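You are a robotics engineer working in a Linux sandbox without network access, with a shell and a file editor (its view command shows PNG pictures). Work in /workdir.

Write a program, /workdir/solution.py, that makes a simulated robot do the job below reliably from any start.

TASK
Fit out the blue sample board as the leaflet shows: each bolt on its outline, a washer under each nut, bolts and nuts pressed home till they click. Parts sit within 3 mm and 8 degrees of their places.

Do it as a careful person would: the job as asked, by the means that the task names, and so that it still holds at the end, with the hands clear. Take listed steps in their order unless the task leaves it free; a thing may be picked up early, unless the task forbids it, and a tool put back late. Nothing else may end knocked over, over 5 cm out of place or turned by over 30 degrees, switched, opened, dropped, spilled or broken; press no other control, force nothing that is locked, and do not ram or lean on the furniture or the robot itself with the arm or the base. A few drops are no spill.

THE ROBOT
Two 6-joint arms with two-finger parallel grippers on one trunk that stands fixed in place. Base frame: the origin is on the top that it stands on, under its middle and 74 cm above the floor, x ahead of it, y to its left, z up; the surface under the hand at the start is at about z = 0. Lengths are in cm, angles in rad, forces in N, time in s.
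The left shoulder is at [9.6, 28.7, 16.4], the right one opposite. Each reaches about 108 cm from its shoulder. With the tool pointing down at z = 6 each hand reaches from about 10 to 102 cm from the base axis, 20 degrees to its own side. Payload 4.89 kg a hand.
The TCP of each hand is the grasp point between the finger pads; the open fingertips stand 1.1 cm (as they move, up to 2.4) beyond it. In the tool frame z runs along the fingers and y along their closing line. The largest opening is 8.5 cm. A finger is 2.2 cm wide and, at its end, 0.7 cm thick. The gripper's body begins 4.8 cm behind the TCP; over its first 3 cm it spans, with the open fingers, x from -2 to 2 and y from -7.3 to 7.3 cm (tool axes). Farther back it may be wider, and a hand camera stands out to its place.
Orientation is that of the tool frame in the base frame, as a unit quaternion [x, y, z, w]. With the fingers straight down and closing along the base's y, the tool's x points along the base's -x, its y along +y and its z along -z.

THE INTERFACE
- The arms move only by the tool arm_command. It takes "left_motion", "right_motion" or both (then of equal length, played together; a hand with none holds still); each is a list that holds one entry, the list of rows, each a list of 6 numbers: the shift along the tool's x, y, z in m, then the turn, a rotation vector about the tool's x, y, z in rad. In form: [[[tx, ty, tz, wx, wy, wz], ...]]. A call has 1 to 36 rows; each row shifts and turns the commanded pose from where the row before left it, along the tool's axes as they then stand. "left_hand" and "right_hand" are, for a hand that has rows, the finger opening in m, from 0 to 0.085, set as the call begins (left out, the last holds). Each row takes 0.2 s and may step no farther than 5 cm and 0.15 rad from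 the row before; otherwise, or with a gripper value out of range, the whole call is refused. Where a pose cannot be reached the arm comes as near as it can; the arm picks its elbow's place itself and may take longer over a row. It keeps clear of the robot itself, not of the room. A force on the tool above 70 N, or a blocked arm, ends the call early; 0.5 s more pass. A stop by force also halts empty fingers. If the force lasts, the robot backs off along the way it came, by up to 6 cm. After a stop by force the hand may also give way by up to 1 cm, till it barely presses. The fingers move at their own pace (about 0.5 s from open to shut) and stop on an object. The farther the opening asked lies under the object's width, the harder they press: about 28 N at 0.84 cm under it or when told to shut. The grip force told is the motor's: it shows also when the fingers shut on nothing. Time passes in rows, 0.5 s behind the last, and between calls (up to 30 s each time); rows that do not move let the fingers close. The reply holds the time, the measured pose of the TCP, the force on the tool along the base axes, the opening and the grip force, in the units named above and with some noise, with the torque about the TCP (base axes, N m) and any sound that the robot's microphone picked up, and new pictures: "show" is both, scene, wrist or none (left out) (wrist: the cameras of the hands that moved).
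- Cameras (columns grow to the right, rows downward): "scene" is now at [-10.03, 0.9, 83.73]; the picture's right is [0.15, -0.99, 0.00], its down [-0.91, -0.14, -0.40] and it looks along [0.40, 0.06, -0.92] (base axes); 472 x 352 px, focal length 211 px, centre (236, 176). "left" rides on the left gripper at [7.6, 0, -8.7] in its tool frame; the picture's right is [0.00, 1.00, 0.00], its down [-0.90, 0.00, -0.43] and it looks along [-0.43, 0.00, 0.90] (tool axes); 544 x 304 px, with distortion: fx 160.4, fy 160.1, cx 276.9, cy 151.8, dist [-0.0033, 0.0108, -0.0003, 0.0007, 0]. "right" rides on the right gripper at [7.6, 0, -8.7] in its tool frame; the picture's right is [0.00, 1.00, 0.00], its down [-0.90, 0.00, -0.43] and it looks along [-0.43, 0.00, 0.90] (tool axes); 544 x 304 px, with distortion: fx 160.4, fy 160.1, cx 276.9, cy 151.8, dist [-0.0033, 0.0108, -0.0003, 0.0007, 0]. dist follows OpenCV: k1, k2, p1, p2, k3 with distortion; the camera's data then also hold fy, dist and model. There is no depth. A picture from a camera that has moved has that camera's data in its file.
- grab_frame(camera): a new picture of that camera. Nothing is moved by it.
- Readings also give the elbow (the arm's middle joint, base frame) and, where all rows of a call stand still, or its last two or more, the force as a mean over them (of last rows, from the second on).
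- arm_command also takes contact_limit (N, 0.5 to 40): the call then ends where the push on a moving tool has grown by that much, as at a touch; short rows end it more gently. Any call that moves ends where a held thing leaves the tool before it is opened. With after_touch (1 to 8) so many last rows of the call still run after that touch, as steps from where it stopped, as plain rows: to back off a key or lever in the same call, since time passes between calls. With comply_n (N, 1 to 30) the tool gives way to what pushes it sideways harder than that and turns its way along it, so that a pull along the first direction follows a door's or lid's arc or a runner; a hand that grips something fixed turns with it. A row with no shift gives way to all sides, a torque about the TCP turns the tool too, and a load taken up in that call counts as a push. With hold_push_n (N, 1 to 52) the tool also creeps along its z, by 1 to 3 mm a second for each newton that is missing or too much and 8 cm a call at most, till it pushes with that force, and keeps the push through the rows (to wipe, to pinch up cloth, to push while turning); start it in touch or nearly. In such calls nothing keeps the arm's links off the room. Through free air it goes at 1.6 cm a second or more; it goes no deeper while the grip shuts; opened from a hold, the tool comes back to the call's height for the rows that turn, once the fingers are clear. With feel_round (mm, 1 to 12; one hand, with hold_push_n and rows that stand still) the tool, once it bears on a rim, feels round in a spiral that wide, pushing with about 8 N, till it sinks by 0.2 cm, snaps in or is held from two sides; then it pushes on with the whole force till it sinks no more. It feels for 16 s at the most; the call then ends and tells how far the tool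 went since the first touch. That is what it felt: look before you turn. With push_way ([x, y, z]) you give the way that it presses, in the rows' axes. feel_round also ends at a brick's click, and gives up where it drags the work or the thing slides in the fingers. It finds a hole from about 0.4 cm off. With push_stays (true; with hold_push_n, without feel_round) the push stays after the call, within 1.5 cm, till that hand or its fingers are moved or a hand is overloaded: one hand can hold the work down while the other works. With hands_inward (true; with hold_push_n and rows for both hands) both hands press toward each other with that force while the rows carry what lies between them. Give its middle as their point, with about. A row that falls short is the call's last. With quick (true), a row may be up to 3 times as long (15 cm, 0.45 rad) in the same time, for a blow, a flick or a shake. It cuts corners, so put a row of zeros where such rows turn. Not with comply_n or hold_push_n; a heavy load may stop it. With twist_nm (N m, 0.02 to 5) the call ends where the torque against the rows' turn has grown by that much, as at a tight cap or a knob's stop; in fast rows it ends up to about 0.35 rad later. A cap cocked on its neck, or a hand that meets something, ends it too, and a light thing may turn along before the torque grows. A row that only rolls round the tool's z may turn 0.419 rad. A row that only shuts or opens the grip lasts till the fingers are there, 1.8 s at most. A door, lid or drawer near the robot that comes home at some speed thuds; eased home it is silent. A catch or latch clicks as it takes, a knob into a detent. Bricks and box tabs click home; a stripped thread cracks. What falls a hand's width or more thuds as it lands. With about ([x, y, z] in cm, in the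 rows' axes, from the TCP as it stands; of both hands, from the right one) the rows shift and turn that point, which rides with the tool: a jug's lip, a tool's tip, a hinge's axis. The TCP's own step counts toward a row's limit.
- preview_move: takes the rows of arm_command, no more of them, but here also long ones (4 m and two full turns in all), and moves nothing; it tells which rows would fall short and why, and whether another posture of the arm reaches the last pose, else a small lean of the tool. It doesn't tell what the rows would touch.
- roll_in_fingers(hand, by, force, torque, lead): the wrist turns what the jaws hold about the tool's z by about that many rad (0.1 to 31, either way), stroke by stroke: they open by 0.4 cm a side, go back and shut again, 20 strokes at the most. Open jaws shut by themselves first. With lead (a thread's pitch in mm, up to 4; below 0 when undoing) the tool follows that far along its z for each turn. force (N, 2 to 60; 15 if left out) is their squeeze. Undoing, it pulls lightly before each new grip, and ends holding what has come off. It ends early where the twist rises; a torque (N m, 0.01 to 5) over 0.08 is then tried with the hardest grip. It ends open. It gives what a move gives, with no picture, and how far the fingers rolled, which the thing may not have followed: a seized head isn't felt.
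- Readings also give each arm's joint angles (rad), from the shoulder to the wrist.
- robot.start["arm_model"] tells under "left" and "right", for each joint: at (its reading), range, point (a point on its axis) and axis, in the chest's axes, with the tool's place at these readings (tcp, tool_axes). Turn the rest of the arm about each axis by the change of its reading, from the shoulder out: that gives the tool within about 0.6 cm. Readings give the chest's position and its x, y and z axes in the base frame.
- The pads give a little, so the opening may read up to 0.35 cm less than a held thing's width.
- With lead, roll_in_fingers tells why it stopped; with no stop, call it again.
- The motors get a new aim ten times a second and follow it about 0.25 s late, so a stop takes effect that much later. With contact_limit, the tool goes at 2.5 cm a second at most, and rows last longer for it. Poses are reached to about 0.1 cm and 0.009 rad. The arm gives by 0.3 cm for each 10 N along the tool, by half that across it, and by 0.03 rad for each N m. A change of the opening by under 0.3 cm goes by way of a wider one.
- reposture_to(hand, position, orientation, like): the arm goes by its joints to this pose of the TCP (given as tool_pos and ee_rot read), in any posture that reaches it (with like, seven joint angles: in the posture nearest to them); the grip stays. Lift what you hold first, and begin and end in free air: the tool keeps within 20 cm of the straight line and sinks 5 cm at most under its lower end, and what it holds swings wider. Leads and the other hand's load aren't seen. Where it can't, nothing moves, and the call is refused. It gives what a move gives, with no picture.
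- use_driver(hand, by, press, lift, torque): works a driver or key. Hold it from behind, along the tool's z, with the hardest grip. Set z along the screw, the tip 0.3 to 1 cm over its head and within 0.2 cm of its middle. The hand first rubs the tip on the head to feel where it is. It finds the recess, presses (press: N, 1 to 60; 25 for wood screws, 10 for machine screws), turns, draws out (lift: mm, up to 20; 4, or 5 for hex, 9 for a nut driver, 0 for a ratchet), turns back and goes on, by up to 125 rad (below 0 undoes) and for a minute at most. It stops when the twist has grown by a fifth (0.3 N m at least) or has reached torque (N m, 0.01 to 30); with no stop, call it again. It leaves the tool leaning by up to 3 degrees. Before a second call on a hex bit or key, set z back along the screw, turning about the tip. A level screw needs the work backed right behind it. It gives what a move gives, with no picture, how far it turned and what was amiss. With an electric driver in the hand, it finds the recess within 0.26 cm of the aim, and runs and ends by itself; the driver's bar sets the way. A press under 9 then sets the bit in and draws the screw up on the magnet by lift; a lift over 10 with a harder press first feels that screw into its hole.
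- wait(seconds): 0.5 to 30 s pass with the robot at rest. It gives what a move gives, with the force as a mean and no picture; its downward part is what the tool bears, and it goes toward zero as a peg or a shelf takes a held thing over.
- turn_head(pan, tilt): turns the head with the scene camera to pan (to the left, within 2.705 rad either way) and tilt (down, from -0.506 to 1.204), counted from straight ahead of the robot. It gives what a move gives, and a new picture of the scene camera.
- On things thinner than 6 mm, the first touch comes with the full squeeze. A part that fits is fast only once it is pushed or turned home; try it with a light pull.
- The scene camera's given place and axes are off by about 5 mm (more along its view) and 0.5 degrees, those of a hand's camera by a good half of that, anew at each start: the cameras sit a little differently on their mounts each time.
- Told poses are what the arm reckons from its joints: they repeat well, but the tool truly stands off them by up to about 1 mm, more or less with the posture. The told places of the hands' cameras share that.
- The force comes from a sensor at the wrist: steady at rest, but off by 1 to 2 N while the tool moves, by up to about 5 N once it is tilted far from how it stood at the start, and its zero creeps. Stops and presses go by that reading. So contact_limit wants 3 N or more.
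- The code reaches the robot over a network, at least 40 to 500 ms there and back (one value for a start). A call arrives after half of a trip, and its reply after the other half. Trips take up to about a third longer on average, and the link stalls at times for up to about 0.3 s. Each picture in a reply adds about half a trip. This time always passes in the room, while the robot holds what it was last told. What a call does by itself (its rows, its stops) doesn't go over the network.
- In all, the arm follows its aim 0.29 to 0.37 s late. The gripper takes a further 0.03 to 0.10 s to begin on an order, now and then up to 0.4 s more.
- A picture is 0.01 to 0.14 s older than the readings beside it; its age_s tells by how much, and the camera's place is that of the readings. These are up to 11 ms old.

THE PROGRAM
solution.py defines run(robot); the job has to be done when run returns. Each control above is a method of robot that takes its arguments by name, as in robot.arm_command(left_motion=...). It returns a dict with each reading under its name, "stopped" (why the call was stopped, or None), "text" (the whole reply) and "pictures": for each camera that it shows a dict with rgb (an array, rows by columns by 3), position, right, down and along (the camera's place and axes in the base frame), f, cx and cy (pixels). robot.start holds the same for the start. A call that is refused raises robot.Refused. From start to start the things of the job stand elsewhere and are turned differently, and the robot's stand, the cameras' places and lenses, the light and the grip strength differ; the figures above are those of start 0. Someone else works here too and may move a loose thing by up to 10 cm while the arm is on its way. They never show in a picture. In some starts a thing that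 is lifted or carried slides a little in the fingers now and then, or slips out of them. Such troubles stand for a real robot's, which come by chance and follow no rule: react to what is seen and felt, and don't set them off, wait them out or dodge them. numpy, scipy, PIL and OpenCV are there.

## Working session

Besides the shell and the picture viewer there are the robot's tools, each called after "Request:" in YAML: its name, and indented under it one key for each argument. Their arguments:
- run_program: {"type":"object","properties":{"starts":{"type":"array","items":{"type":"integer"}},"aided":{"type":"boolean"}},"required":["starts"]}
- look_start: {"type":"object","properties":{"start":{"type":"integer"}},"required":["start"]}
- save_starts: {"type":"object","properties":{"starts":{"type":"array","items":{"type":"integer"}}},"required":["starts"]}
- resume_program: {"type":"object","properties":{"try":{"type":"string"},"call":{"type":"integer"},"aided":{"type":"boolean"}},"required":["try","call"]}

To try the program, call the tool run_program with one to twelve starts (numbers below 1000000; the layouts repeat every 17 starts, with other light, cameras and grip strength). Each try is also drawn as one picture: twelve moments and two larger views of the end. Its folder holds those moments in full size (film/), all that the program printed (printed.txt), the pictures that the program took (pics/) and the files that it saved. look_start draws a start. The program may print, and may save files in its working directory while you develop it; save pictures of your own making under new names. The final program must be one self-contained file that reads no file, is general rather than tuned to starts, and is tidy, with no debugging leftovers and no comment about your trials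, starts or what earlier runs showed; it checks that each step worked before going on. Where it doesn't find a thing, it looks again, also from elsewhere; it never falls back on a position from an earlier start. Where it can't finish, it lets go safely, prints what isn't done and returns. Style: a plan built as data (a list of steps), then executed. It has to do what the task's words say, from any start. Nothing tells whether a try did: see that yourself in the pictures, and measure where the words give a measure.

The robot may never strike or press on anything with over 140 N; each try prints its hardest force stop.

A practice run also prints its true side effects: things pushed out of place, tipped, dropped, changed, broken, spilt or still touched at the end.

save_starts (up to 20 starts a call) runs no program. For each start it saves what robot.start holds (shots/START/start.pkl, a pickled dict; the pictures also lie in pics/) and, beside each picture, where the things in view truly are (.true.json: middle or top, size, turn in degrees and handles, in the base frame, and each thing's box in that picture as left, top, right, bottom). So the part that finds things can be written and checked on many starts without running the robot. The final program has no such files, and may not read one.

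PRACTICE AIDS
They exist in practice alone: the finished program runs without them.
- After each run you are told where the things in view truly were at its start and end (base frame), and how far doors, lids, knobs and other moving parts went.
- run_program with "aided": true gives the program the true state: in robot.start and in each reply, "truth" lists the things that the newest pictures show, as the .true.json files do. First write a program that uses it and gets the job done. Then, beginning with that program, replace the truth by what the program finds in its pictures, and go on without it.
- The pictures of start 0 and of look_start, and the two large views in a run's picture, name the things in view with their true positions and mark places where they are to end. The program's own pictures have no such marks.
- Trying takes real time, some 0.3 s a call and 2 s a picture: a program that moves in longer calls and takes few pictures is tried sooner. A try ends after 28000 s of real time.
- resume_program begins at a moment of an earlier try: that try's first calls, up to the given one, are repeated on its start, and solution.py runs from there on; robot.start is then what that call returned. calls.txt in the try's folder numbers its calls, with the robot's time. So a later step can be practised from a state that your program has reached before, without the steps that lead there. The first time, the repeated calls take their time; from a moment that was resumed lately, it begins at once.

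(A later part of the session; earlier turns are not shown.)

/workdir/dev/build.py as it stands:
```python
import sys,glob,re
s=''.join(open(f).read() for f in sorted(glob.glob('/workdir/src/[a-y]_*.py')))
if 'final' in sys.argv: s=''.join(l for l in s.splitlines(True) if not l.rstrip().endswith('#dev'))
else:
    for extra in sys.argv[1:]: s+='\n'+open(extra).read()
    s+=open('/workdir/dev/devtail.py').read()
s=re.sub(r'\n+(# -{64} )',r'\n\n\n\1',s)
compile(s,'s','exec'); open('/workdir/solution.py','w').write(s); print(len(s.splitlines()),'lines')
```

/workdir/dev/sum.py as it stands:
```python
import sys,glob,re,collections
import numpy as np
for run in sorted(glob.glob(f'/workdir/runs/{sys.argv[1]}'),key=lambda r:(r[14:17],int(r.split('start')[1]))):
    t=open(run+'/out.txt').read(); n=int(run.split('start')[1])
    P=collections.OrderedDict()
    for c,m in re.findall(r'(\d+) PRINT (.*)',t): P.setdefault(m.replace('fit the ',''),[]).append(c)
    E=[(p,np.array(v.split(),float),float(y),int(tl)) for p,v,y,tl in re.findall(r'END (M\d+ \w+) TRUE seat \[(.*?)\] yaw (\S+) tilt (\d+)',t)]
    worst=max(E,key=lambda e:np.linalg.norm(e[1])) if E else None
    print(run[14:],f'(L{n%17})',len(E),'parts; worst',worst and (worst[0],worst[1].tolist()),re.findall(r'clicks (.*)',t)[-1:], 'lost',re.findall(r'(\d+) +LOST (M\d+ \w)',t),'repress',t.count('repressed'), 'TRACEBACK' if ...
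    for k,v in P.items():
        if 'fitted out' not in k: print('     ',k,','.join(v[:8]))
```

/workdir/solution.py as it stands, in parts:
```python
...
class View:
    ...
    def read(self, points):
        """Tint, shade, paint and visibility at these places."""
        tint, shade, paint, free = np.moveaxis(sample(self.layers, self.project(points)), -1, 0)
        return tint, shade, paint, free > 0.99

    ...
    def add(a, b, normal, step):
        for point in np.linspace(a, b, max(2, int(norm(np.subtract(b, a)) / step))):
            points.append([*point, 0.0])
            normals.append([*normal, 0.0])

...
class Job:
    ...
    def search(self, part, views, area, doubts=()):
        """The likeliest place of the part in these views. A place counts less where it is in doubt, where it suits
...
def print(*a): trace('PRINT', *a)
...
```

Request:
run_program:
  starts: [90,91,92,94,96,98,100,101,114,102,103,104]
  aided: true

```text
start 90: the program ran to its end; ended at 1319 s after 721 calls; force stops 0; side effects: none; picture: runs/023_start90/film.png
truly, at the start (base frame, cm): blue sample board middle [25.1, 2.5, 2.7], turned -4.0 degrees; size twelve washer middle [36.4, -25.3, 2.7], turned -77.0 degrees; size sixteen washer middle [39.5, -39.3, 2.8], turned -77.0 degrees; size twenty washer middle [35.3, -20.6, 2.8], turned -77.0 degrees; size twenty-four washer middle [37.4, -30.0, 2.8], turned -77.0 degrees; size ten bolt middle [35.4, 40.5, 2.3], turned -94.0 degrees; size twelve bolt middle [26.9, 39.1, 0.8], turned -160.0 degrees; size sixteen nut middle [48.5, -42.3, 0.7], turned -10.0 degrees; size sixteen bolt middle [33.9, 49.9, 1.0], turned -58.0 degrees; size twenty nut middle [48.5, -28.3, 0.8], turned -91.0 degrees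; size twenty bolt middle [22.5, 26.3, 1.3], turned 88.0 degrees; size twenty-four nut middle [25.9, -34.3, 1.0], turned 24.0 degrees; size twenty-four bolt middle [44.2, 21.8, 1.7], turned 168.0 degrees; leaflet middle [60.1, 0.4, 13.3], turned -94.0 degrees; washer board middle [37.4, -30.0, 1.6], turned -77.0 degrees; bolt rest middle [35.0, 35.3, 2.2], turned -94.0 degrees
truly, at the end (base frame, cm): blue sample board middle [25.0, 2.5, 2.7], turned -4.0 degrees; size twelve washer middle [18.2, -2.0, 2.2], turned 70.0 degrees; size sixteen washer middle [24.4, -2.4, 2.3], turned 71.0 degrees; size twenty washer middle [30.6, -2.9, 2.3], turned -79.0 degrees; size twenty-four washer middle [36.8, -3.3, 2.3], turned 100.0 degrees; size ten nut middle [12.0, -1.5, 2.7], turned -124.0 degrees; size ten bolt middle [12.5, 5.4, 3.3], turned -4.0 degrees; size twelve nut middle [18.2, -2.0, 2.9], turned 115.0 degrees; size twelve bolt middle [18.7, 5.2, 3.4], turned -4.0 degrees; size sixteen nut middle [24.4, -2.4, 3.1], turned 116.0 degrees; size sixteen bolt middle [24.9, 5.1, 3.7], turned -4.0 degrees; size twenty nut middle [30.6, -2.9, 3.2], turned -124.0 degrees; size twenty bolt middle [31.2, 5.4, 4.0], turned -4.0 degrees; size twenty-four nut middle [36.7, -3.3, 3.5], turned -4.0 degrees; size twenty-four bolt middle [37.4, 5.5, 4.4], turned -4.0 degrees; leaflet middle [60.1, 0.4, 13.3], turned -94.0 degrees

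start 91: the program ran to its end; ended at 1186 s after 716 calls; force stops 0; side effects: none; picture: runs/023_start91/film.png
truly, at the start (base frame, cm): blue sample board middle [38.6, 13.6, 2.7], turned -88.0 degrees; size ten washer middle [41.1, -24.2, 2.7], turned -84.0 degrees; size twelve washer middle [40.0, -14.7, 2.7], turned -84.0 degrees; size sixteen washer middle [41.6, -29.0, 2.8], turned -84.0 degrees; size twenty washer middle [39.5, -9.9, 2.8], turned -84.0 degrees; size twenty-four washer middle [40.5, -19.4, 2.8], turned -84.0 degrees; size ten nut middle [40.9, -41.6, 0.4], turned 140.0 degrees; size ten bolt middle [36.0, 49.7, 2.3], turned -86.0 degrees; size twelve bolt middle [46.8, 40.0, 0.8], turned -131.0 degrees; size sixteen bolt middle [42.3, 55.5, 1.6], turned 90.0 degrees; size twenty nut middle [19.2, -16.5, 0.8], turned 156.0 degrees; size twenty-four nut middle [9.1, -2.5, 1.0], turned 102.0 degrees; leaflet middle [61.4, 13.0, 13.3], turned -90.0 degrees; bolt rest middle [36.4, 44.4, 2.2], turned -86.0 degrees; washer board middle [40.5, -19.4, 1.6], turned -84.0 degrees; pivot washer middle [43.5, 67.4, 2.8], turned -90.0 degrees
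truly, at the end (base frame, cm): blue sample board middle [38.6, 13.6, 2.7], turned -88.0 degrees; size ten washer middle [33.1, 26.1, 2.2], turned -22.0 degrees; size twelve washer middle [33.4, 20.0, 2.2], turned 9.0 degrees; size sixteen washer middle [33.6, 13.7, 2.3], turned 10.0 degrees; size twenty washer middle [33.8, 7.6, 2.3], turned 9.0 degrees; size twenty-four washer middle [34.0, 1.4, 2.3], turned 10.0 degrees; size ten nut middle [33.2, 26.1, 2.7], turned 152.0 degrees; size ten bolt middle [40.1, 26.4, 3.3], turned -88.0 degrees; size twelve nut middle [33.4, 19.9, 2.9], turned 91.0 degrees; size twelve bolt middle [40.6, 20.2, 3.4], turned -88.0 degrees; size sixteen nut middle [33.6, 13.7, 3.1], turned 91.0 degrees; size sixteen bolt middle [41.2, 14.0, 3.7], turned -88.0 degrees; size twenty nut middle [33.8, 7.5, 3.2], turned -149.0 degrees; size twenty bolt middle [42.0, 7.8, 4.0], turned -88.0 degrees; size twenty-four nut middle [34.0, 1.4, 3.5], turned -89.0 degrees; size twenty-four bolt middle [42.8, 1.6, 4.4], turned -88.0 degrees

start 92: the program ran to its end; ended at 1276 s after 676 calls; force stops 0; side effects: none; picture: runs/023_start92/film.png
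truly, at the start (base frame, cm): blue sample board middle [36.9, 8.1, 2.7], turned -95.0 degrees; size ten washer middle [43.4, -29.3, 2.7], turned -80.0 degrees; size twelve washer middle [41.8, -19.8, 2.7], turned -80.0 degrees; size sixteen washer middle [44.2, -34.0, 2.8], turned -80.0 degrees; size twenty washer middle [41.0, -15.1, 2.8], turned -80.0 degrees; size twenty-four washer middle [42.6, -24.6, 2.8], turned -80.0 degrees; size ten bolt middle [35.5, 45.1, 2.3], turned -90.0 degrees; size twelve bolt middle [43.5, 31.9, 0.8], turned -160.0 degrees; size sixteen nut middle [47.0, -40.4, 0.7], turned -179.0 degrees; size sixteen bolt middle [40.5, 54.2, 1.0], turned -113.0 degrees; size twenty nut middle [34.0, -40.3, 0.8], turned 9.0 degrees; size twenty bolt middle [26.7, 49.8, 1.3], turned -134.0 degrees; size twenty-four nut middle [10.0, -23.1, 1.0], turned 76.0 degrees; size twenty-four bolt middle [21.4, 37.0, 1.7], turned 63.0 degrees; leaflet middle [60.5, 7.9, 13.3], turned -90.0 degrees; washer board middle [42.6, -24.6, 1.6], turned -80.0 degrees
truly, at the end (base frame, cm): blue sample board middle [37.0, 8.1, 2.7], turned -96.0 degrees; size ten washer middle [33.3, 21.2, 2.2], turned -174.0 degrees; size twelve washer middle [32.6, 15.0, 2.2], turned 7.0 degrees; size sixteen washer middle [32.1, 8.9, 2.3], turned 7.0 degrees; size twenty washer middle [31.4, 2.6, 2.3], turned 5.0 degrees; size twenty-four washer middle [30.9, -3.5, 2.3], turned 6.0 degrees; size ten nut middle [33.2, 21.2, 2.7], turned -95.0 degrees; size ten bolt middle [40.1, 20.5, 3.3], turned -95.0 degrees; size twelve nut middle [32.6, 15.0, 2.9], turned -36.0 degrees; size twelve bolt middle [39.8, 14.3, 3.4], turned -96.0 degrees; size sixteen nut middle [32.0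, 8.9, 3.1], turned -155.0 degrees; size sixteen bolt middle [39.6, 8.1, 3.7], turned -95.0 degrees; size twenty nut middle [31.4, 2.7, 3.2], turned 25.0 degrees; size twenty bolt middle [39.6, 1.9, 4.0], turned -95.0 degrees; size twenty-four nut middle [30.8, -3.5, 3.5], turned 144.0 degrees; size twenty-four bolt middle [39.6, -4.3, 4.4], turned -96.0 degrees

start 94: the program ran to its end; ended at 1031 s after 657 calls; force stops 0; side effects: none; picture: runs/023_start94/film.png
truly, at the start (base frame, cm): blue sample board middle [33.5, 3.0, 2.7], turned -90.0 degrees; size ten washer middle [45.3, -37.0, 2.7], turned -94.0 degrees; size twelve washer middle [46.1, -27.5, 2.7], turned -94.0 degrees; size sixteen washer middle [45.0, -41.8, 2.8], turned -94.0 degrees; size twenty washer middle [46.5, -22.7, 2.8], turned -94.0 degrees; size twenty-four washer middle [45.7, -32.3, 2.8], turned -94.0 degrees; size ten nut middle [33.5, -23.1, 0.4], turned -164.0 degrees; size ten bolt middle [34.7, 39.6, 2.3], turned -85.0 degrees; size twelve nut middle [48.3, -47.8, 0.5], turned 3.0 degrees; size twelve bolt middle [47.8, 44.6, 0.8], turned -32.0 degrees; size sixteen nut middle [17.5, -8.8, 0.7], turned 165.0 degrees; size sixteen bolt middle [24.2, 41.6, 1.0], turned 158.0 degrees; size twenty nut middle [32.4, -18.2, 0.8], turned -63.0 degrees; size twenty bolt middle [46.7, 23.4, 1.3], turned -96.0 degrees; size twenty-four nut middle [17.0, -1.8, 1.0], turned 113.0 degrees; size twenty-four bolt middle [47.1, 32.2, 1.7], turned -121.0 degrees
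truly, at the end (base frame, cm): blue sample board middle [33.5, 3.0, 2.7], turned -90.0 degrees; size twelve washer middle [28.5, 9.4, 2.2], turned 175.0 degrees; size sixteen washer middle [28.5, 3.3, 2.3], turned -6.0 degrees; size twenty washer middle [28.5, -2.9, 2.3], turned 175.0 degrees; size twenty-four washer middle [28.5, -9.2, 2.3], turned 176.0 degrees; size ten nut middle [28.4, 15.7, 2.7], turned -150.0 degrees; size ten bolt middle [35.4, 15.7, 3.3], turned -90.0 degrees; size twelve nut middle [28.5, 9.5, 2.9], turned 30.0 degrees; size twelve bolt middle [35.7, 9.5, 3.4], turned -90.0 degrees; size sixteen nut middle [28.5, 3.3, 3.1], turned 90.0 degrees; size sixteen bolt middle [36.1, 3.3, 3.7], turned -90.0 degrees; size twenty nut middle [28.5, -2.9, 3.2], turned -150.0 degrees; size twenty bolt middle [36.7, -2.9, 4.0], turned -89.0 degrees; size twenty-four nut middle [28.5, -9.1, 3.5], turned 30.0 degrees; size twenty-four bolt middle [37.3, -9.1, 4.4], turned -90.0 degrees; leaflet middle [61.4, 3.0, 13.3], turned -90.0 degrees

start 96: the program ran to its end; ended at 1458 s after 904 calls; force stops 0; side effects: none; picture: runs/023_start96/film.png
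truly, at the start (base frame, cm): blue sample board middle [21.2, 2.7, 2.7], turned 81.0 degrees; size ten washer middle [39.3, -35.8, 2.7], turned -90.0 degrees; size twelve washer middle [39.3, -26.2, 2.7], turned -90.0 degrees; size sixteen washer middle [39.3, -40.6, 2.8], turned -90.0 degrees; size twenty washer middle [39.2, -21.4, 2.8], turned -90.0 degrees; size twenty-four washer middle [39.3, -31.0, 2.8], turned -90.0 degrees; size ten bolt middle [35.1, 40.3, 2.3], turned -94.0 degrees; size twelve nut middle [36.5, -3.0, 0.5], turned -66.0 degrees; size twelve bolt middle [39.5, 30.9, 0.9], turned -173.0 degrees; size sixteen bolt middle [42.1, 18.5, 1.0], turned 166.0 degrees; size twenty nut middle [49.2, -26.9, 0.8], turned 114.0 degrees; size twenty bolt middle [25.2, 32.5, 1.3], turned -174.0 degrees; size twenty-four nut middle [25.6, -39.3, 1.0], turned -85.0 degrees; size twenty-four bolt middle [46.7, 40.0, 1.7], turned -71.0 degrees; leaflet middle [61.4, 3.0, 13.3], turned -90.0 degrees; washer board middle [39.3, -31.0, 1.6], turned -90.0 degrees
truly, at the end (base frame, cm): blue sample board middle [21.1, 2.7, 2.7], turned 81.0 degrees; size twelve washer middle [25.2, -4.5, 2.2], turned -8.0 degrees; size sixteen washer middle [26.1, 1.6, 2.3], turned 1.0 degrees; size twenty washer middle [27.0, 7.8, 2.3], turned -8.0 degrees; size twenty-four washer middle [28.0, 13.9, 2.3], turned -9.0 degrees; size ten nut middle [24.2, -10.6, 2.7], turned -98.0 degrees; size ten bolt middle [17.3, -9.6, 3.3], turned 81.0 degrees; size twelve nut middle [25.1, -4.5, 2.9], turned -39.0 degrees; size twelve bolt middle [18.0, -3.4, 3.4], turned 81.0 degrees; size sixteen nut middle [26.0, 1.6, 3.1], turned 81.0 degrees; size sixteen bolt middle [18.5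, 2.8, 3.7], turned 81.0 degrees; size twenty nut middle [27.0, 7.8, 3.2], turned 21.0 degrees; size twenty bolt middle [18.9, 9.0, 4.0], turned -99.0 degrees; size twenty-four nut middle [27.9, 13.9, 3.5], turned -39.0 degrees; size twenty-four bolt middle [19.2, 15.2, 4.4], turned 82.0 degrees; bolt rest middle [34.4, 35.1, 2.2], turned -95.0 degrees

start 98: the program ran to its end; ended at 1130 s after 708 calls; force stops 0; side effects: none; picture: runs/023_start98/film.png
truly, at the start (base frame, cm): blue sample board middle [32.4, 3.2, 2.7], turned -89.0 degrees; size ten washer middle [38.8, -34.0, 2.7], turned -87.0 degrees; size twelve washer middle [38.3, -24.4, 2.7], turned -87.0 degrees; size sixteen washer middle [39.0, -38.8, 2.8], turned -87.0 degrees; size twenty washer middle [38.1, -19.6, 2.8], turned -87.0 degrees; size twenty-four washer middle [38.6, -29.2, 2.8], turned -87.0 degrees; size ten nut middle [49.5, -47.9, 0.4], turned -173.0 degrees; size ten bolt middle [35.7, 40.0, 2.3], turned -91.0 degrees; size twelve nut middle [45.6, -3.9, 0.5], turned 28.0 degrees; size twelve bolt middle [43.4, 44.4, 0.8], turned -168.0 degrees; size sixteen bolt middle [26.1, 47.3, 1.0], turned 138.0 degrees; size twenty nut middle [11.5, -21.1, 0.8], turned -138.0 degrees; size twenty bolt middle [25.3, 25.7, 1.3], turned -152.0 degrees; size twenty-four nut middle [28.8, -26.9, 1.0], turned -41.0 degrees; size twenty-four bolt middle [23.6, 37.2, 1.7], turned 80.0 degrees; leaflet middle [61.4, 3.0, 13.3], turned -90.0 degrees
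truly, at the end (base frame, cm): blue sample board middle [32.5, 3.2, 2.7], turned -89.0 degrees; size ten washer middle [27.2, 15.7, 2.2], turned 4.0 degrees; size twelve washer middle [27.4, 9.6, 2.2], turned -161.0 degrees; size sixteen washer middle [27.5, 3.4, 2.3], turned 34.0 degrees; size twenty washer middle [27.6, -2.8, 2.3], turned -176.0 degrees; size twenty-four washer middle [27.6, -9.0, 2.3], turned 4.0 degrees; size ten nut middle [27.3, 15.8, 2.7], turned 91.0 degrees; size ten bolt middle [34.2, 15.9, 3.3], turned -89.0 degrees; size twelve nut middle [27.4, 9.6, 2.9], turned 30.0 degrees; size twelve bolt middle [34.6, 9.7, 3.4], turned -89.0 degrees; size sixteen nut middle [27.5, 3.4, 3.1], turned 30.0 degrees; size sixteen bolt middle [35.1, 3.5, 3.7], turned -89.0 degrees; size twenty nut middle [27.5, -2.8, 3.2], turned -89.0 degrees; size twenty bolt middle [35.8, -2.7, 4.0], turned -89.0 degrees; size twenty-four nut middle [27.6, -9.0, 3.5], turned -29.0 degrees; size twenty-four bolt middle [36.5, -8.9, 4.4], turned -89.0 degrees

start 100: the program ran to its end; ended at 1102 s after 687 calls; force stops 0; side effects: none; picture: runs/023_start100/film.png
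truly, at the start (base frame, cm): blue sample board middle [33.5, 13.0, 2.7], turned -90.0 degrees; size ten washer middle [39.7, -23.0, 2.7], turned -75.0 degrees; size sixteen washer middle [40.9, -27.6, 2.8], turned -75.0 degrees; size twenty washer middle [35.9, -9.1, 2.8], turned -75.0 degrees; size twenty-four washer middle [38.4, -18.4, 2.8], turned -75.0 degrees; size sixteen nut middle [39.1, -39.8, 0.7], turned 173.0 degrees; size twenty nut middle [27.6, -16.3, 0.8], turned 178.0 degrees; size twenty-four nut middle [12.9, 4.9, 1.0], turned -87.0 degrees; size twenty-four bolt middle [47.6, 47.2, 1.7], turned -51.0 degrees; washer board middle [38.4, -18.4, 1.6], turned -75.0 degrees; leaflet middle [57.2, 17.5, 13.3], turned -89.0 degrees; pivot washer middle [43.5, 67.4, 2.8], turned -90.0 degrees; bolt rest middle [35.5, 44.8, 2.2], turned -90.0 degrees; pivot washer middle [43.5, 72.8, 2.8], turned -90.0 degrees; washer board middle [43.5, 75.5, 1.6], turned -90.0 degrees; pivot washer middle [43.5, 78.2, 2.8], turned -90.0 degrees
truly, at the end (base frame, cm): blue sample board middle [33.5, 13.0, 2.7], turned -90.0 degrees; size twelve washer middle [28.5, 19.5, 2.2], turned 165.0 degrees; size sixteen washer middle [28.4, 13.4, 2.3], turned 15.0 degrees; size twenty washer middle [28.5, 7.2, 2.3], turned 15.0 degrees; size twenty-four washer middle [28.5, 0.9, 2.3], turned -15.0 degrees; size ten nut middle [28.5, 25.7, 2.7], turned 150.0 degrees; size ten bolt middle [35.4, 25.7, 3.3], turned -90.0 degrees; size twelve nut middle [28.5, 19.5, 2.9], turned 150.0 degrees; size twelve bolt middle [35.7, 19.5, 3.4], turned -90.0 degrees; size sixteen nut middle [28.5, 13.3, 3.1], turned 150.0 degrees; size sixteen bolt middle [36.1, 13.3, 3.7], turned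 90.0 degrees; size twenty nut middle [28.5, 7.1, 3.2], turned -150.0 degrees; size twenty bolt middle [36.7, 7.1, 4.0], turned -90.0 degrees; size twenty-four nut middle [28.5, 0.9, 3.5], turned -30.0 degrees; size twenty-four bolt middle [37.4, 0.9, 4.5], turned -90.0 degrees; leaflet middle [57.2, 17.5, 13.3], turned -89.0 degrees

start 101: the program ran to its end; ended at 1262 s after 703 calls; force stops 0; side effects: none; picture: runs/023_start101/film.png
truly, at the start (base frame, cm): blue sample board middle [30.1, 2.1, 2.7], turned -89.0 degrees; size ten washer middle [33.1, -38.0, 2.7], turned -95.0 degrees; size twelve washer middle [34.0, -28.4, 2.7], turned -95.0 degrees; size sixteen washer middle [32.7, -42.7, 2.8], turned -95.0 degrees; size twenty washer middle [34.5, -23.6, 2.8], turned -95.0 degrees; size twenty-four washer middle [33.6, -33.2, 2.8], turned -95.0 degrees; size ten bolt middle [30.5, 40.1, 2.3], turned -90.0 degrees; size twelve nut middle [45.7, -26.2, 0.5], turned 59.0 degrees; size twelve bolt middle [20.5, 36.9, 0.8], turned -131.0 degrees; size sixteen nut middle [12.7, -23.3, 0.7], turned 64.0 degrees; size sixteen bolt middle [36.2, 47.9, 1.7], turned 115.0 degrees; size twenty nut middle [47.9, -32.9, 0.8], turned -175.0 degrees; size twenty bolt middle [40.2, 27.3, 1.3], turned -76.0 degrees; size twenty-four nut middle [9.6, -8.0, 1.0], turned 52.0 degrees; size twenty-four bolt middle [19.8, 30.1, 1.7], turned -85.0 degrees; leaflet middle [53.6, -0.4, 13.3], turned -86.0 degrees
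truly, at the end (base frame, cm): blue sample board middle [30.1, 2.0, 2.7], turned -88.0 degrees; size ten washer middle [24.8, 14.6, 2.2], turned -6.0 degrees; size twelve washer middle [24.9, 8.4, 2.2], turned -6.0 degrees; size sixteen washer middle [25.1, 2.2, 2.3], turned -6.0 degrees; size twenty washer middle [25.3, -4.0, 2.3], turned 166.0 degrees; size twenty-four washer middle [25.5, -10.2, 2.3], turned -13.0 degrees; size ten nut middle [24.8, 14.6, 2.7], turned -148.0 degrees; size ten bolt middle [31.7, 14.8, 3.3], turned -89.0 degrees; size twelve nut middle [25.0, 8.4, 2.9], turned 31.0 degrees; size twelve bolt middle [32.2, 8.6, 3.4], turned -89.0 degrees; size sixteen nut middle [25.1, 2.2, 3.1], turned 152.0 degrees; size sixteen bolt middle [32.7, 2.4, 3.7], turned -88.0 degrees; size twenty nut middle [25.3, -4.0, 3.2], turned -149.0 degrees; size twenty bolt middle [33.5, -3.8, 4.0], turned -88.0 degrees; size twenty-four nut middle [25.5, -10.2, 3.5], turned -29.0 degrees; size twenty-four bolt middle [34.3, -9.9, 4.4], turned -88.0 degrees

start 114: the program ran to its end; ended at 1150 s after 744 calls; force stops 0; side effects: none; picture: runs/023_start114/film.png
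truly, at the start (base frame, cm): blue sample board middle [20.1, 7.7, 2.7], turned -90.0 degrees; size ten washer middle [39.0, -23.3, 2.7], turned -89.0 degrees; size twelve washer middle [38.8, -13.7, 2.7], turned -89.0 degrees; size sixteen washer middle [39.1, -28.1, 2.8], turned -89.0 degrees; size twenty washer middle [38.7, -8.9, 2.8], turned -89.0 degrees; size twenty-four washer middle [38.9, -18.5, 2.8], turned -89.0 degrees; size ten bolt middle [33.6, 48.6, 2.3], turned -81.0 degrees; size twelve bolt middle [42.1, 44.6, 0.8], turned -73.0 degrees; size sixteen nut middle [55.1, -29.0, 0.7], turned 26.0 degrees; size sixteen bolt middle [20.2, 51.4, 1.0], turned 82.0 degrees; size twenty nut middle [42.6, -43.4, 0.8], turned -146.0 degrees; size twenty bolt middle [35.9, 33.8, 3.1], turned -81.0 degrees; size twenty-four nut middle [22.6, -18.4, 1.0], turned -142.0 degrees; size twenty-four bolt middle [21.9, 40.7, 1.7], turned -16.0 degrees; leaflet middle [54.7, -1.4, 13.3], turned -94.0 degrees; washer board middle [38.9, -18.5, 1.6], turned -89.0 degrees
truly, at the end (base frame, cm): blue sample board middle [20.1, 7.7, 2.7], turned -90.0 degrees; size ten washer middle [15.1, 20.3, 2.2], turned -178.0 degrees; size twelve washer middle [15.2, 14.1, 2.2], turned 1.0 degrees; size sixteen washer middle [15.1, 7.9, 2.3], turned 32.0 degrees; size twenty washer middle [15.2, 1.7, 2.3], turned -29.0 degrees; size twenty-four washer middle [15.2, -4.4, 2.3], turned 2.0 degrees; size ten nut middle [15.1, 20.4, 2.7], turned -90.0 degrees; size ten bolt middle [22.1, 20.4, 3.3], turned -90.0 degrees; size twelve nut middle [15.1, 14.2, 2.9], turned 149.0 degrees; size twelve bolt middle [22.4, 14.2, 3.4], turned -90.0 degrees; size sixteen nut middle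 [15.1, 8.0, 3.1], turned 150.0 degrees; size sixteen bolt middle [22.7, 8.0, 3.8], turned -92.0 degrees; size twenty nut middle [15.2, 1.8, 3.2], turned -150.0 degrees; size twenty bolt middle [23.4, 1.8, 4.0], turned -90.0 degrees; size twenty-four nut middle [15.2, -4.4, 3.5], turned -150.0 degrees; size twenty-four bolt middle [24.0, -4.4, 4.4], turned -90.0 degrees

start 102: the program ran to its end; ended at 1190 s after 678 calls; force stops 0; side effects: none; picture: runs/023_start102/film.png
truly, at the start (base frame, cm): blue sample board middle [28.5, 8.0, 2.7], turned -90.0 degrees; size sixteen washer middle [35.0, -33.4, 2.8], turned -90.0 degrees; size twenty washer middle [35.0, -14.2, 2.8], turned -90.0 degrees; size twenty-four washer middle [35.0, -23.8, 2.8], turned -90.0 degrees; size sixteen nut middle [42.8, 0.2, 0.7], turned 87.0 degrees; size twenty nut middle [13.0, -2.7, 0.8], turned 167.0 degrees; size twenty bolt middle [16.5, 29.8, 1.3], turned 100.0 degrees; size twenty-four nut middle [46.9, -35.0, 1.0], turned -149.0 degrees; size twenty-four bolt middle [43.2, 23.7, 1.7], turned 1.0 degrees; leaflet middle [56.7, 8.7, 13.3], turned -90.0 degrees; washer board middle [35.0, -23.8, 1.6], turned -90.0 degrees; bolt rest middle [30.3, 39.3, 2.2], turned -91.0 degrees
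truly, at the end (base frame, cm): blue sample board middle [28.5, 8.0, 2.7], turned -90.0 degrees; size ten washer middle [23.5, 20.7, 2.2], turned 0.0 degrees; size twelve washer middle [23.5, 14.5, 2.2], turned -1.0 degrees; size sixteen washer middle [23.5, 8.2, 2.3], turned 0.0 degrees; size twenty washer middle [23.5, 2.0, 2.3], turned -1.0 degrees; size twenty-four washer middle [23.4, -4.1, 2.3], turned 0.0 degrees; size ten nut middle [23.5, 20.7, 2.7], turned -89.0 degrees; size ten bolt middle [30.4, 20.7, 3.3], turned -90.0 degrees; size twelve nut middle [23.5, 14.5, 2.9], turned 90.0 degrees; size twelve bolt middle [30.7, 14.5, 3.4], turned -90.0 degrees; size sixteen nut middle [23.5, 8.3, 3.1], turned 90.0 degrees; size sixteen bolt middle [31.1, 8.3, 3.7], turned -91.0 degrees; size twenty nut middle [23.5, 2.1, 3.2], turned 90.0 degrees; size twenty bolt middle [31.7, 2.1, 4.0], turned -90.0 degrees; size twenty-four nut middle [23.5, -4.1, 3.5], turned -150.0 degrees; size twenty-four bolt middle [32.4, -4.1, 4.4], turned -90.0 degrees

start 103: the program ran to its end; ended at 1124 s after 688 calls; force stops 0; side effects: none; picture: runs/023_start103/film.png
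truly, at the start (base frame, cm): blue sample board middle [33.5, 12.7, 2.7], turned -93.0 degrees; size ten washer middle [42.1, -23.9, 2.7], turned -86.0 degrees; size twelve washer middle [41.5, -14.3, 2.7], turned -86.0 degrees; size sixteen washer middle [42.4, -28.7, 2.8], turned -86.0 degrees; size twenty washer middle [41.2, -9.6, 2.8], turned -86.0 degrees; size twenty-four washer middle [41.8, -19.1, 2.8], turned -86.0 degrees; size ten nut middle [53.0, -12.4, 0.4], turned 96.0 degrees; size ten bolt middle [36.8, 49.6, 2.3], turned -85.0 degrees; size twelve bolt middle [45.3, 42.8, 0.8], turned 156.0 degrees; size sixteen nut middle [48.5, -2.3, 0.7], turned 168.0 degrees; size twenty nut middle [12.3, -8.5, 0.8], turned -169.0 degrees; size twenty bolt middle [38.0, 34.7, 3.1], turned -85.0 degrees; size twenty-four nut middle [27.9, -8.2, 1.0], turned 80.0 degrees; leaflet middle [61.4, 13.0, 13.3], turned -90.0 degrees; washer board middle [41.8, -19.1, 1.6], turned -86.0 degrees; bolt rest middle [37.2, 44.4, 2.2], turned -85.0 degrees
truly, at the end (base frame, cm): blue sample board middle [33.5, 12.7, 2.7], turned -94.0 degrees; size ten washer middle [29.3, 25.7, 2.2], turned -29.0 degrees; size twelve washer middle [29.0, 19.5, 2.2], turned -180.0 degrees; size sixteen washer middle [28.5, 13.3, 2.3], turned 31.0 degrees; size twenty washer middle [28.1, 7.1, 2.3], turned 0.0 degrees; size twenty-four washer middle [27.7, 1.0, 2.3], turned 6.0 degrees; size ten nut middle [29.3, 25.7, 2.7], turned 27.0 degrees; size ten bolt middle [36.2, 25.2, 3.3], turned -93.0 degrees; size twelve nut middle [28.9, 19.5, 2.9], turned -93.0 degrees; size twelve bolt middle [36.1, 19.0, 3.4], turned -94.0 degrees; size sixteen nut middle [28.5, 13.3, 3.1],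 turned 147.0 degrees; size sixteen bolt middle [36.1, 12.8, 3.7], turned -94.0 degrees; size twenty nut middle [28.1, 7.1, 3.2], turned -33.0 degrees; size twenty bolt middle [36.3, 6.6, 4.0], turned -93.0 degrees; size twenty-four nut middle [27.8, 0.9, 3.5], turned 147.0 degrees; size twenty-four bolt middle [36.6, 0.4, 4.4], turned -93.0 degrees

start 104: the program ran to its end; ended at 1302 s after 766 calls; force stops 0; side effects: none; picture: runs/023_start104/film.png
truly, at the start (base frame, cm): blue sample board middle [20.8, 3.8, 2.7], turned 94.0 degrees; size ten washer middle [35.8, -34.2, 2.7], turned -82.0 degrees; size twelve washer middle [34.6, -24.7, 2.7], turned -82.0 degrees; size sixteen washer middle [36.5, -39.0, 2.8], turned -82.0 degrees; size twenty washer middle [34.0, -19.9, 2.8], turned -82.0 degrees; size twenty-four washer middle [35.2, -29.5, 2.8], turned -82.0 degrees; size ten nut middle [42.9, -25.5, 0.4], turned 58.0 degrees; size ten bolt middle [30.8, 40.4, 2.3], turned -92.0 degrees; size twelve bolt middle [41.8, 36.2, 0.8], turned -63.0 degrees; size sixteen nut middle [2.2, -15.2, 0.7], turned 174.0 degrees; size twenty nut middle [0.8, -29.6, 0.8], turned 175.0 degrees; size twenty bolt middle [38.3, 7.2, 1.3], turned 48.0 degrees; size twenty-four nut middle [22.5, -24.6, 1.0], turned 42.0 degrees; size twenty-four bolt middle [21.1, 29.3, 1.7], turned 26.0 degrees; leaflet middle [56.4, 3.0, 13.3], turned -90.0 degrees; washer board middle [35.2, -29.5, 1.6], turned -82.0 degrees
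truly, at the end (base frame, cm): blue sample board middle [20.7, 3.8, 2.7], turned 94.0 degrees; size ten washer middle [26.5, -8.5, 2.2], turned 14.0 degrees; size twelve washer middle [26.1, -2.3, 2.2], turned -157.0 degrees; size sixteen washer middle [25.7, 3.9, 2.3], turned -167.0 degrees; size twenty washer middle [25.3, 10.1, 2.3], turned 20.0 degrees; size twenty-four washer middle [24.9, 16.3, 2.3], turned 13.0 degrees; size ten nut middle [26.5, -8.5, 2.7], turned 34.0 degrees; size ten bolt middle [19.6, -9.0, 3.3], turned 94.0 degrees; size twelve nut middle [26.1, -2.3, 2.9], turned 34.0 degrees; size twelve bolt middle [18.9, -2.8, 3.4], turned 94.0 degrees; size sixteen nut middle [25.7, 3.9, 3.1], turned -26.0 degrees; size sixteen bolt middle [18.1, 3.4, 3.7], turned 94.0 degrees; size twenty nut middle [25.2, 10.1, 3.2], turned -146.0 degrees; size twenty bolt middle [17.0, 9.5, 4.0], turned 94.0 degrees; size twenty-four nut middle [24.8, 16.2, 3.5], turned 94.0 degrees; size twenty-four bolt middle [16.0, 15.6, 4.4], turned 94.0 degrees
```

```bash
cd /workdir; python3 dev/sum.py '023*' | cut -c1-200; grep -h "END M.* bolt" runs/023_start{96,100,114}/out.txt runs/021_start89/out.txt | sed 's/  */ /g'
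```

```text
023_start90 (L5) 15 parts; worst ('M20 bolt', [0.07, 0.1, -0.02]) ['10 short 0'] lost [('81', 'M24 b')] repress 2 
      M24 bolt: the left arm was stopped 80
023_start91 (L6) 15 parts; worst ('M24 nut', [-0.08, -0.02, 0.08]) ['10 short 0'] lost [] repress 3 
023_start92 (L7) 15 parts; worst ('M20 washer', [0.15, 0.01, 0.08]) ['10 short 0'] lost [] repress 1 
023_start94 (L9) 15 parts; worst ('M10 nut', [-0.01, -0.1, 0.03]) ['10 short 0'] lost [] repress 1 
023_start96 (L11) 15 parts; worst ('M12 washer', [0.02, -0.18, 0.01]) ['10 short 0'] lost [('146', 'M20 b'), ('605', 'M24 n'), ('664', 'M24 n'), ('738', 'M20 n')] repress 4 
      M20 bolt: the right arm was stopped 145
      M12 bolt: the fingers don't get down beside it 288
      M24 nut: the left arm was stopped 604,663
      M20 nut: the left arm was stopped 737
023_start98 (L13) 15 parts; worst ('M24 nut', [0.0, -0.11, 0.08]) ['10 short 0'] lost [] repress 1 
      M10 nut: it isn't under the hand 664
023_start100 (L15) 15 parts; worst ('M16 washer', [-0.11, -0.1, 0.08]) ['10 short 0'] lost [] repress 3 
023_start101 (L16) 15 parts; worst ('M12 nut', [-0.08, 0.13, 0.08]) ['10 short 0'] lost [] repress 4 
023_start102 (L0) 15 parts; worst ('M20 washer', [0.09, 0.0, 0.08]) ['10 short 0'] lost [] repress 1 
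023_start103 (L1) 15 parts; worst ('M24 nut', [0.06, 0.14, 0.08]) ['10 short 0'] lost [] repress 4 
023_start104 (L2) 15 parts; worst ('M20 washer', [0.05, -0.03, 0.08]) ['10 short 0'] lost [('634', 'M12 n'), ('710', 'M10 n')] repress 1 
      M12 nut: the left arm was stopped 633
      M10 nut: the right arm was stopped 709
023_start114 (L12) 15 parts; worst ('M20 washer', [0.09, 0.1, 0.08]) ['10 short 0'] lost [] repress 4 
 END M24 bolt TRUE seat [-0.06 -0.02 0.03] yaw 1.0 tilt 0 
 END M20 bolt TRUE seat [-0.03 -0.07 -0.02] yaw -180.0 tilt 95 
 END M16 bolt TRUE seat [-0.02 -0.02 0.02] yaw 0.0 tilt 30 
 END M12 bolt TRUE seat [-0.02 -0.12 0.01] yaw 0.0 tilt 34 
 END M10 bolt TRUE seat [-0.05 -0.09 0.03] yaw 0.0 tilt 11 
 END M24 bolt TRUE seat [-0.01 0.05 0.13] yaw 0.0 tilt 1 
 END M20 bolt TRUE seat [-0.01 -0.02 -0.02] yaw 0.0 tilt 41 
 END M16 bolt TRUE seat [-0.01 0. 0.02] yaw 180.0 tilt 147 
 END M12 bolt TRUE seat [-0.01 -0.02 0.01] yaw 0.0 tilt 34 
 END M10 bolt TRUE seat [-0.01 -0.02 0.03] yaw 0.0 tilt 11 
 END M24 bolt TRUE seat [-0.01 0.05 0.03] yaw 0.0 tilt 11 
 END M20 bolt TRUE seat [-0.01 0.07 -0.02] yaw 0.0 tilt 9 
 END M16 bolt TRUE seat [-0.01 -0. 0.12] yaw -2.0 tilt 53 
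 END M12 bolt TRUE seat [-0.01 0.07 0.01] yaw 0.0 tilt 33 
 END M10 bolt TRUE seat [-0.01 0.08 0.03] yaw 0.0 tilt 12 
 END M24 bolt TRUE seat [-0.04 0.11 0.03] yaw 170.0 tilt 90 
 END M20 bolt TRUE seat [ 0.06 0.09 -0.02] yaw 1.0 tilt 30 
 END M16 bolt TRUE seat [ 0.03 -0.02 0.02] yaw 0.0 tilt 31 
 END M12 bolt TRUE seat [-0.02 0.04 0.01] yaw 0.0 tilt 42 
 END M10 bolt TRUE seat [0.03 0.01 0.03] yaw 1.0 tilt 13 
```

```bash
cd /workdir && python3 dev/build.py final && cat > dev/lint.py <<'E'
import ast,re,collections,builtins
s=open('/workdir/solution.py').read(); t=ast.parse(s)
for i,l in enumerate(s.splitlines(),1):
    if len(l)>120: print('long',i,len(l),l.strip()[:70])
    if l!=l.rstrip(): print('trail',i)
    if re.search(r'trace\(|keep\(|truth|#dev|open\(',l): print('dev',i,l)
words=collections.Counter(n.id for n in ast.walk(t) if isinstance(n,ast.Name) and isinstance(n.ctx,ast.Load))
attrs=collections.Counter(n.attr for n in ast.walk(t) if isinstance(n,ast.Attribute) and isinstance(n.ctx,ast.Load))
defined=set(dir(builtins))
for n in ast.walk(t):
    if isinstance(n,(ast.FunctionDef,ast.ClassDef)):
        defined.add(n.name)
        if not words[n.name]+attrs[n.name] and not n.name.startswith('__'): print('unused def',n.name)
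    if isinstance(n,ast.alias):
        defined.add(n.asname or n.name)
        if not words[n.asname or n.name]: print('unused import',n.name)
    if isinstance(n,ast.Name) and isinstance(n.ctx,ast.Store): defined.add(n.id)
    if isinstance(n,ast.arg): defined.add(n.arg)
    if isinstance(n,ast.ExceptHandler): defined.add(n.name)
    if isinstance(n,ast.Attribute) and isinstance(n.ctx,ast.Store) and not attrs[n.attr]: print('unused attr',n.attr)
    if isinstance(n,ast.FunctionDef):
        loads={m.id for m in ast.walk(n) if isinstance(m,ast.Name) and isinstance(m.ctx,ast.Load)}
        st={m.id for m in ast.walk(n) if isinstance(m,ast.Name) and isinstance(m.ctx,ast.Store)}|{a.arg for a in n.args.args}
        if st-loads-{'_','self'}: print('unused local',n.name,st-loads-{'_','self'})
for n in t.body:
    if isinstance(n,ast.Assign):
        for m in ast.walk(n.targets[0]):
            if isinstance(m,ast.Name) and not words[m.id]: print('unused const',m.id)
print('undefined',set(words)-defined)
E
python3 dev/lint.py
```

```text
1566 lines
long 917 127 depth = min((centre[2] - floor - clearance - corner) / -tool[2, 2], (d
long 923 131 cost = 5 * abs(lean) + 5 * abs(tool[2, 1]) + (2 if centre[2] > part.ly
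long 1082 125 and pose[2] > BOARD_TOP and all(norm((to_board(self.board, pose[:3]) -
long 1105 123 before, now = (steel_at(seen, placed(frame_of(pose), spine(part))).mea
long 1224 121 views = list(islice(self.look_from((at_height(position + axes @ aside,
long 1312 125 key=lambda other: norm(other.hold[0] - grasp.hold[0]) + 5 * norm(turn_
long 1452 123 """Press a part that lies in its place with the fingertips: a bolt on 
unused def segment_distance
unused def run
undefined set()
```

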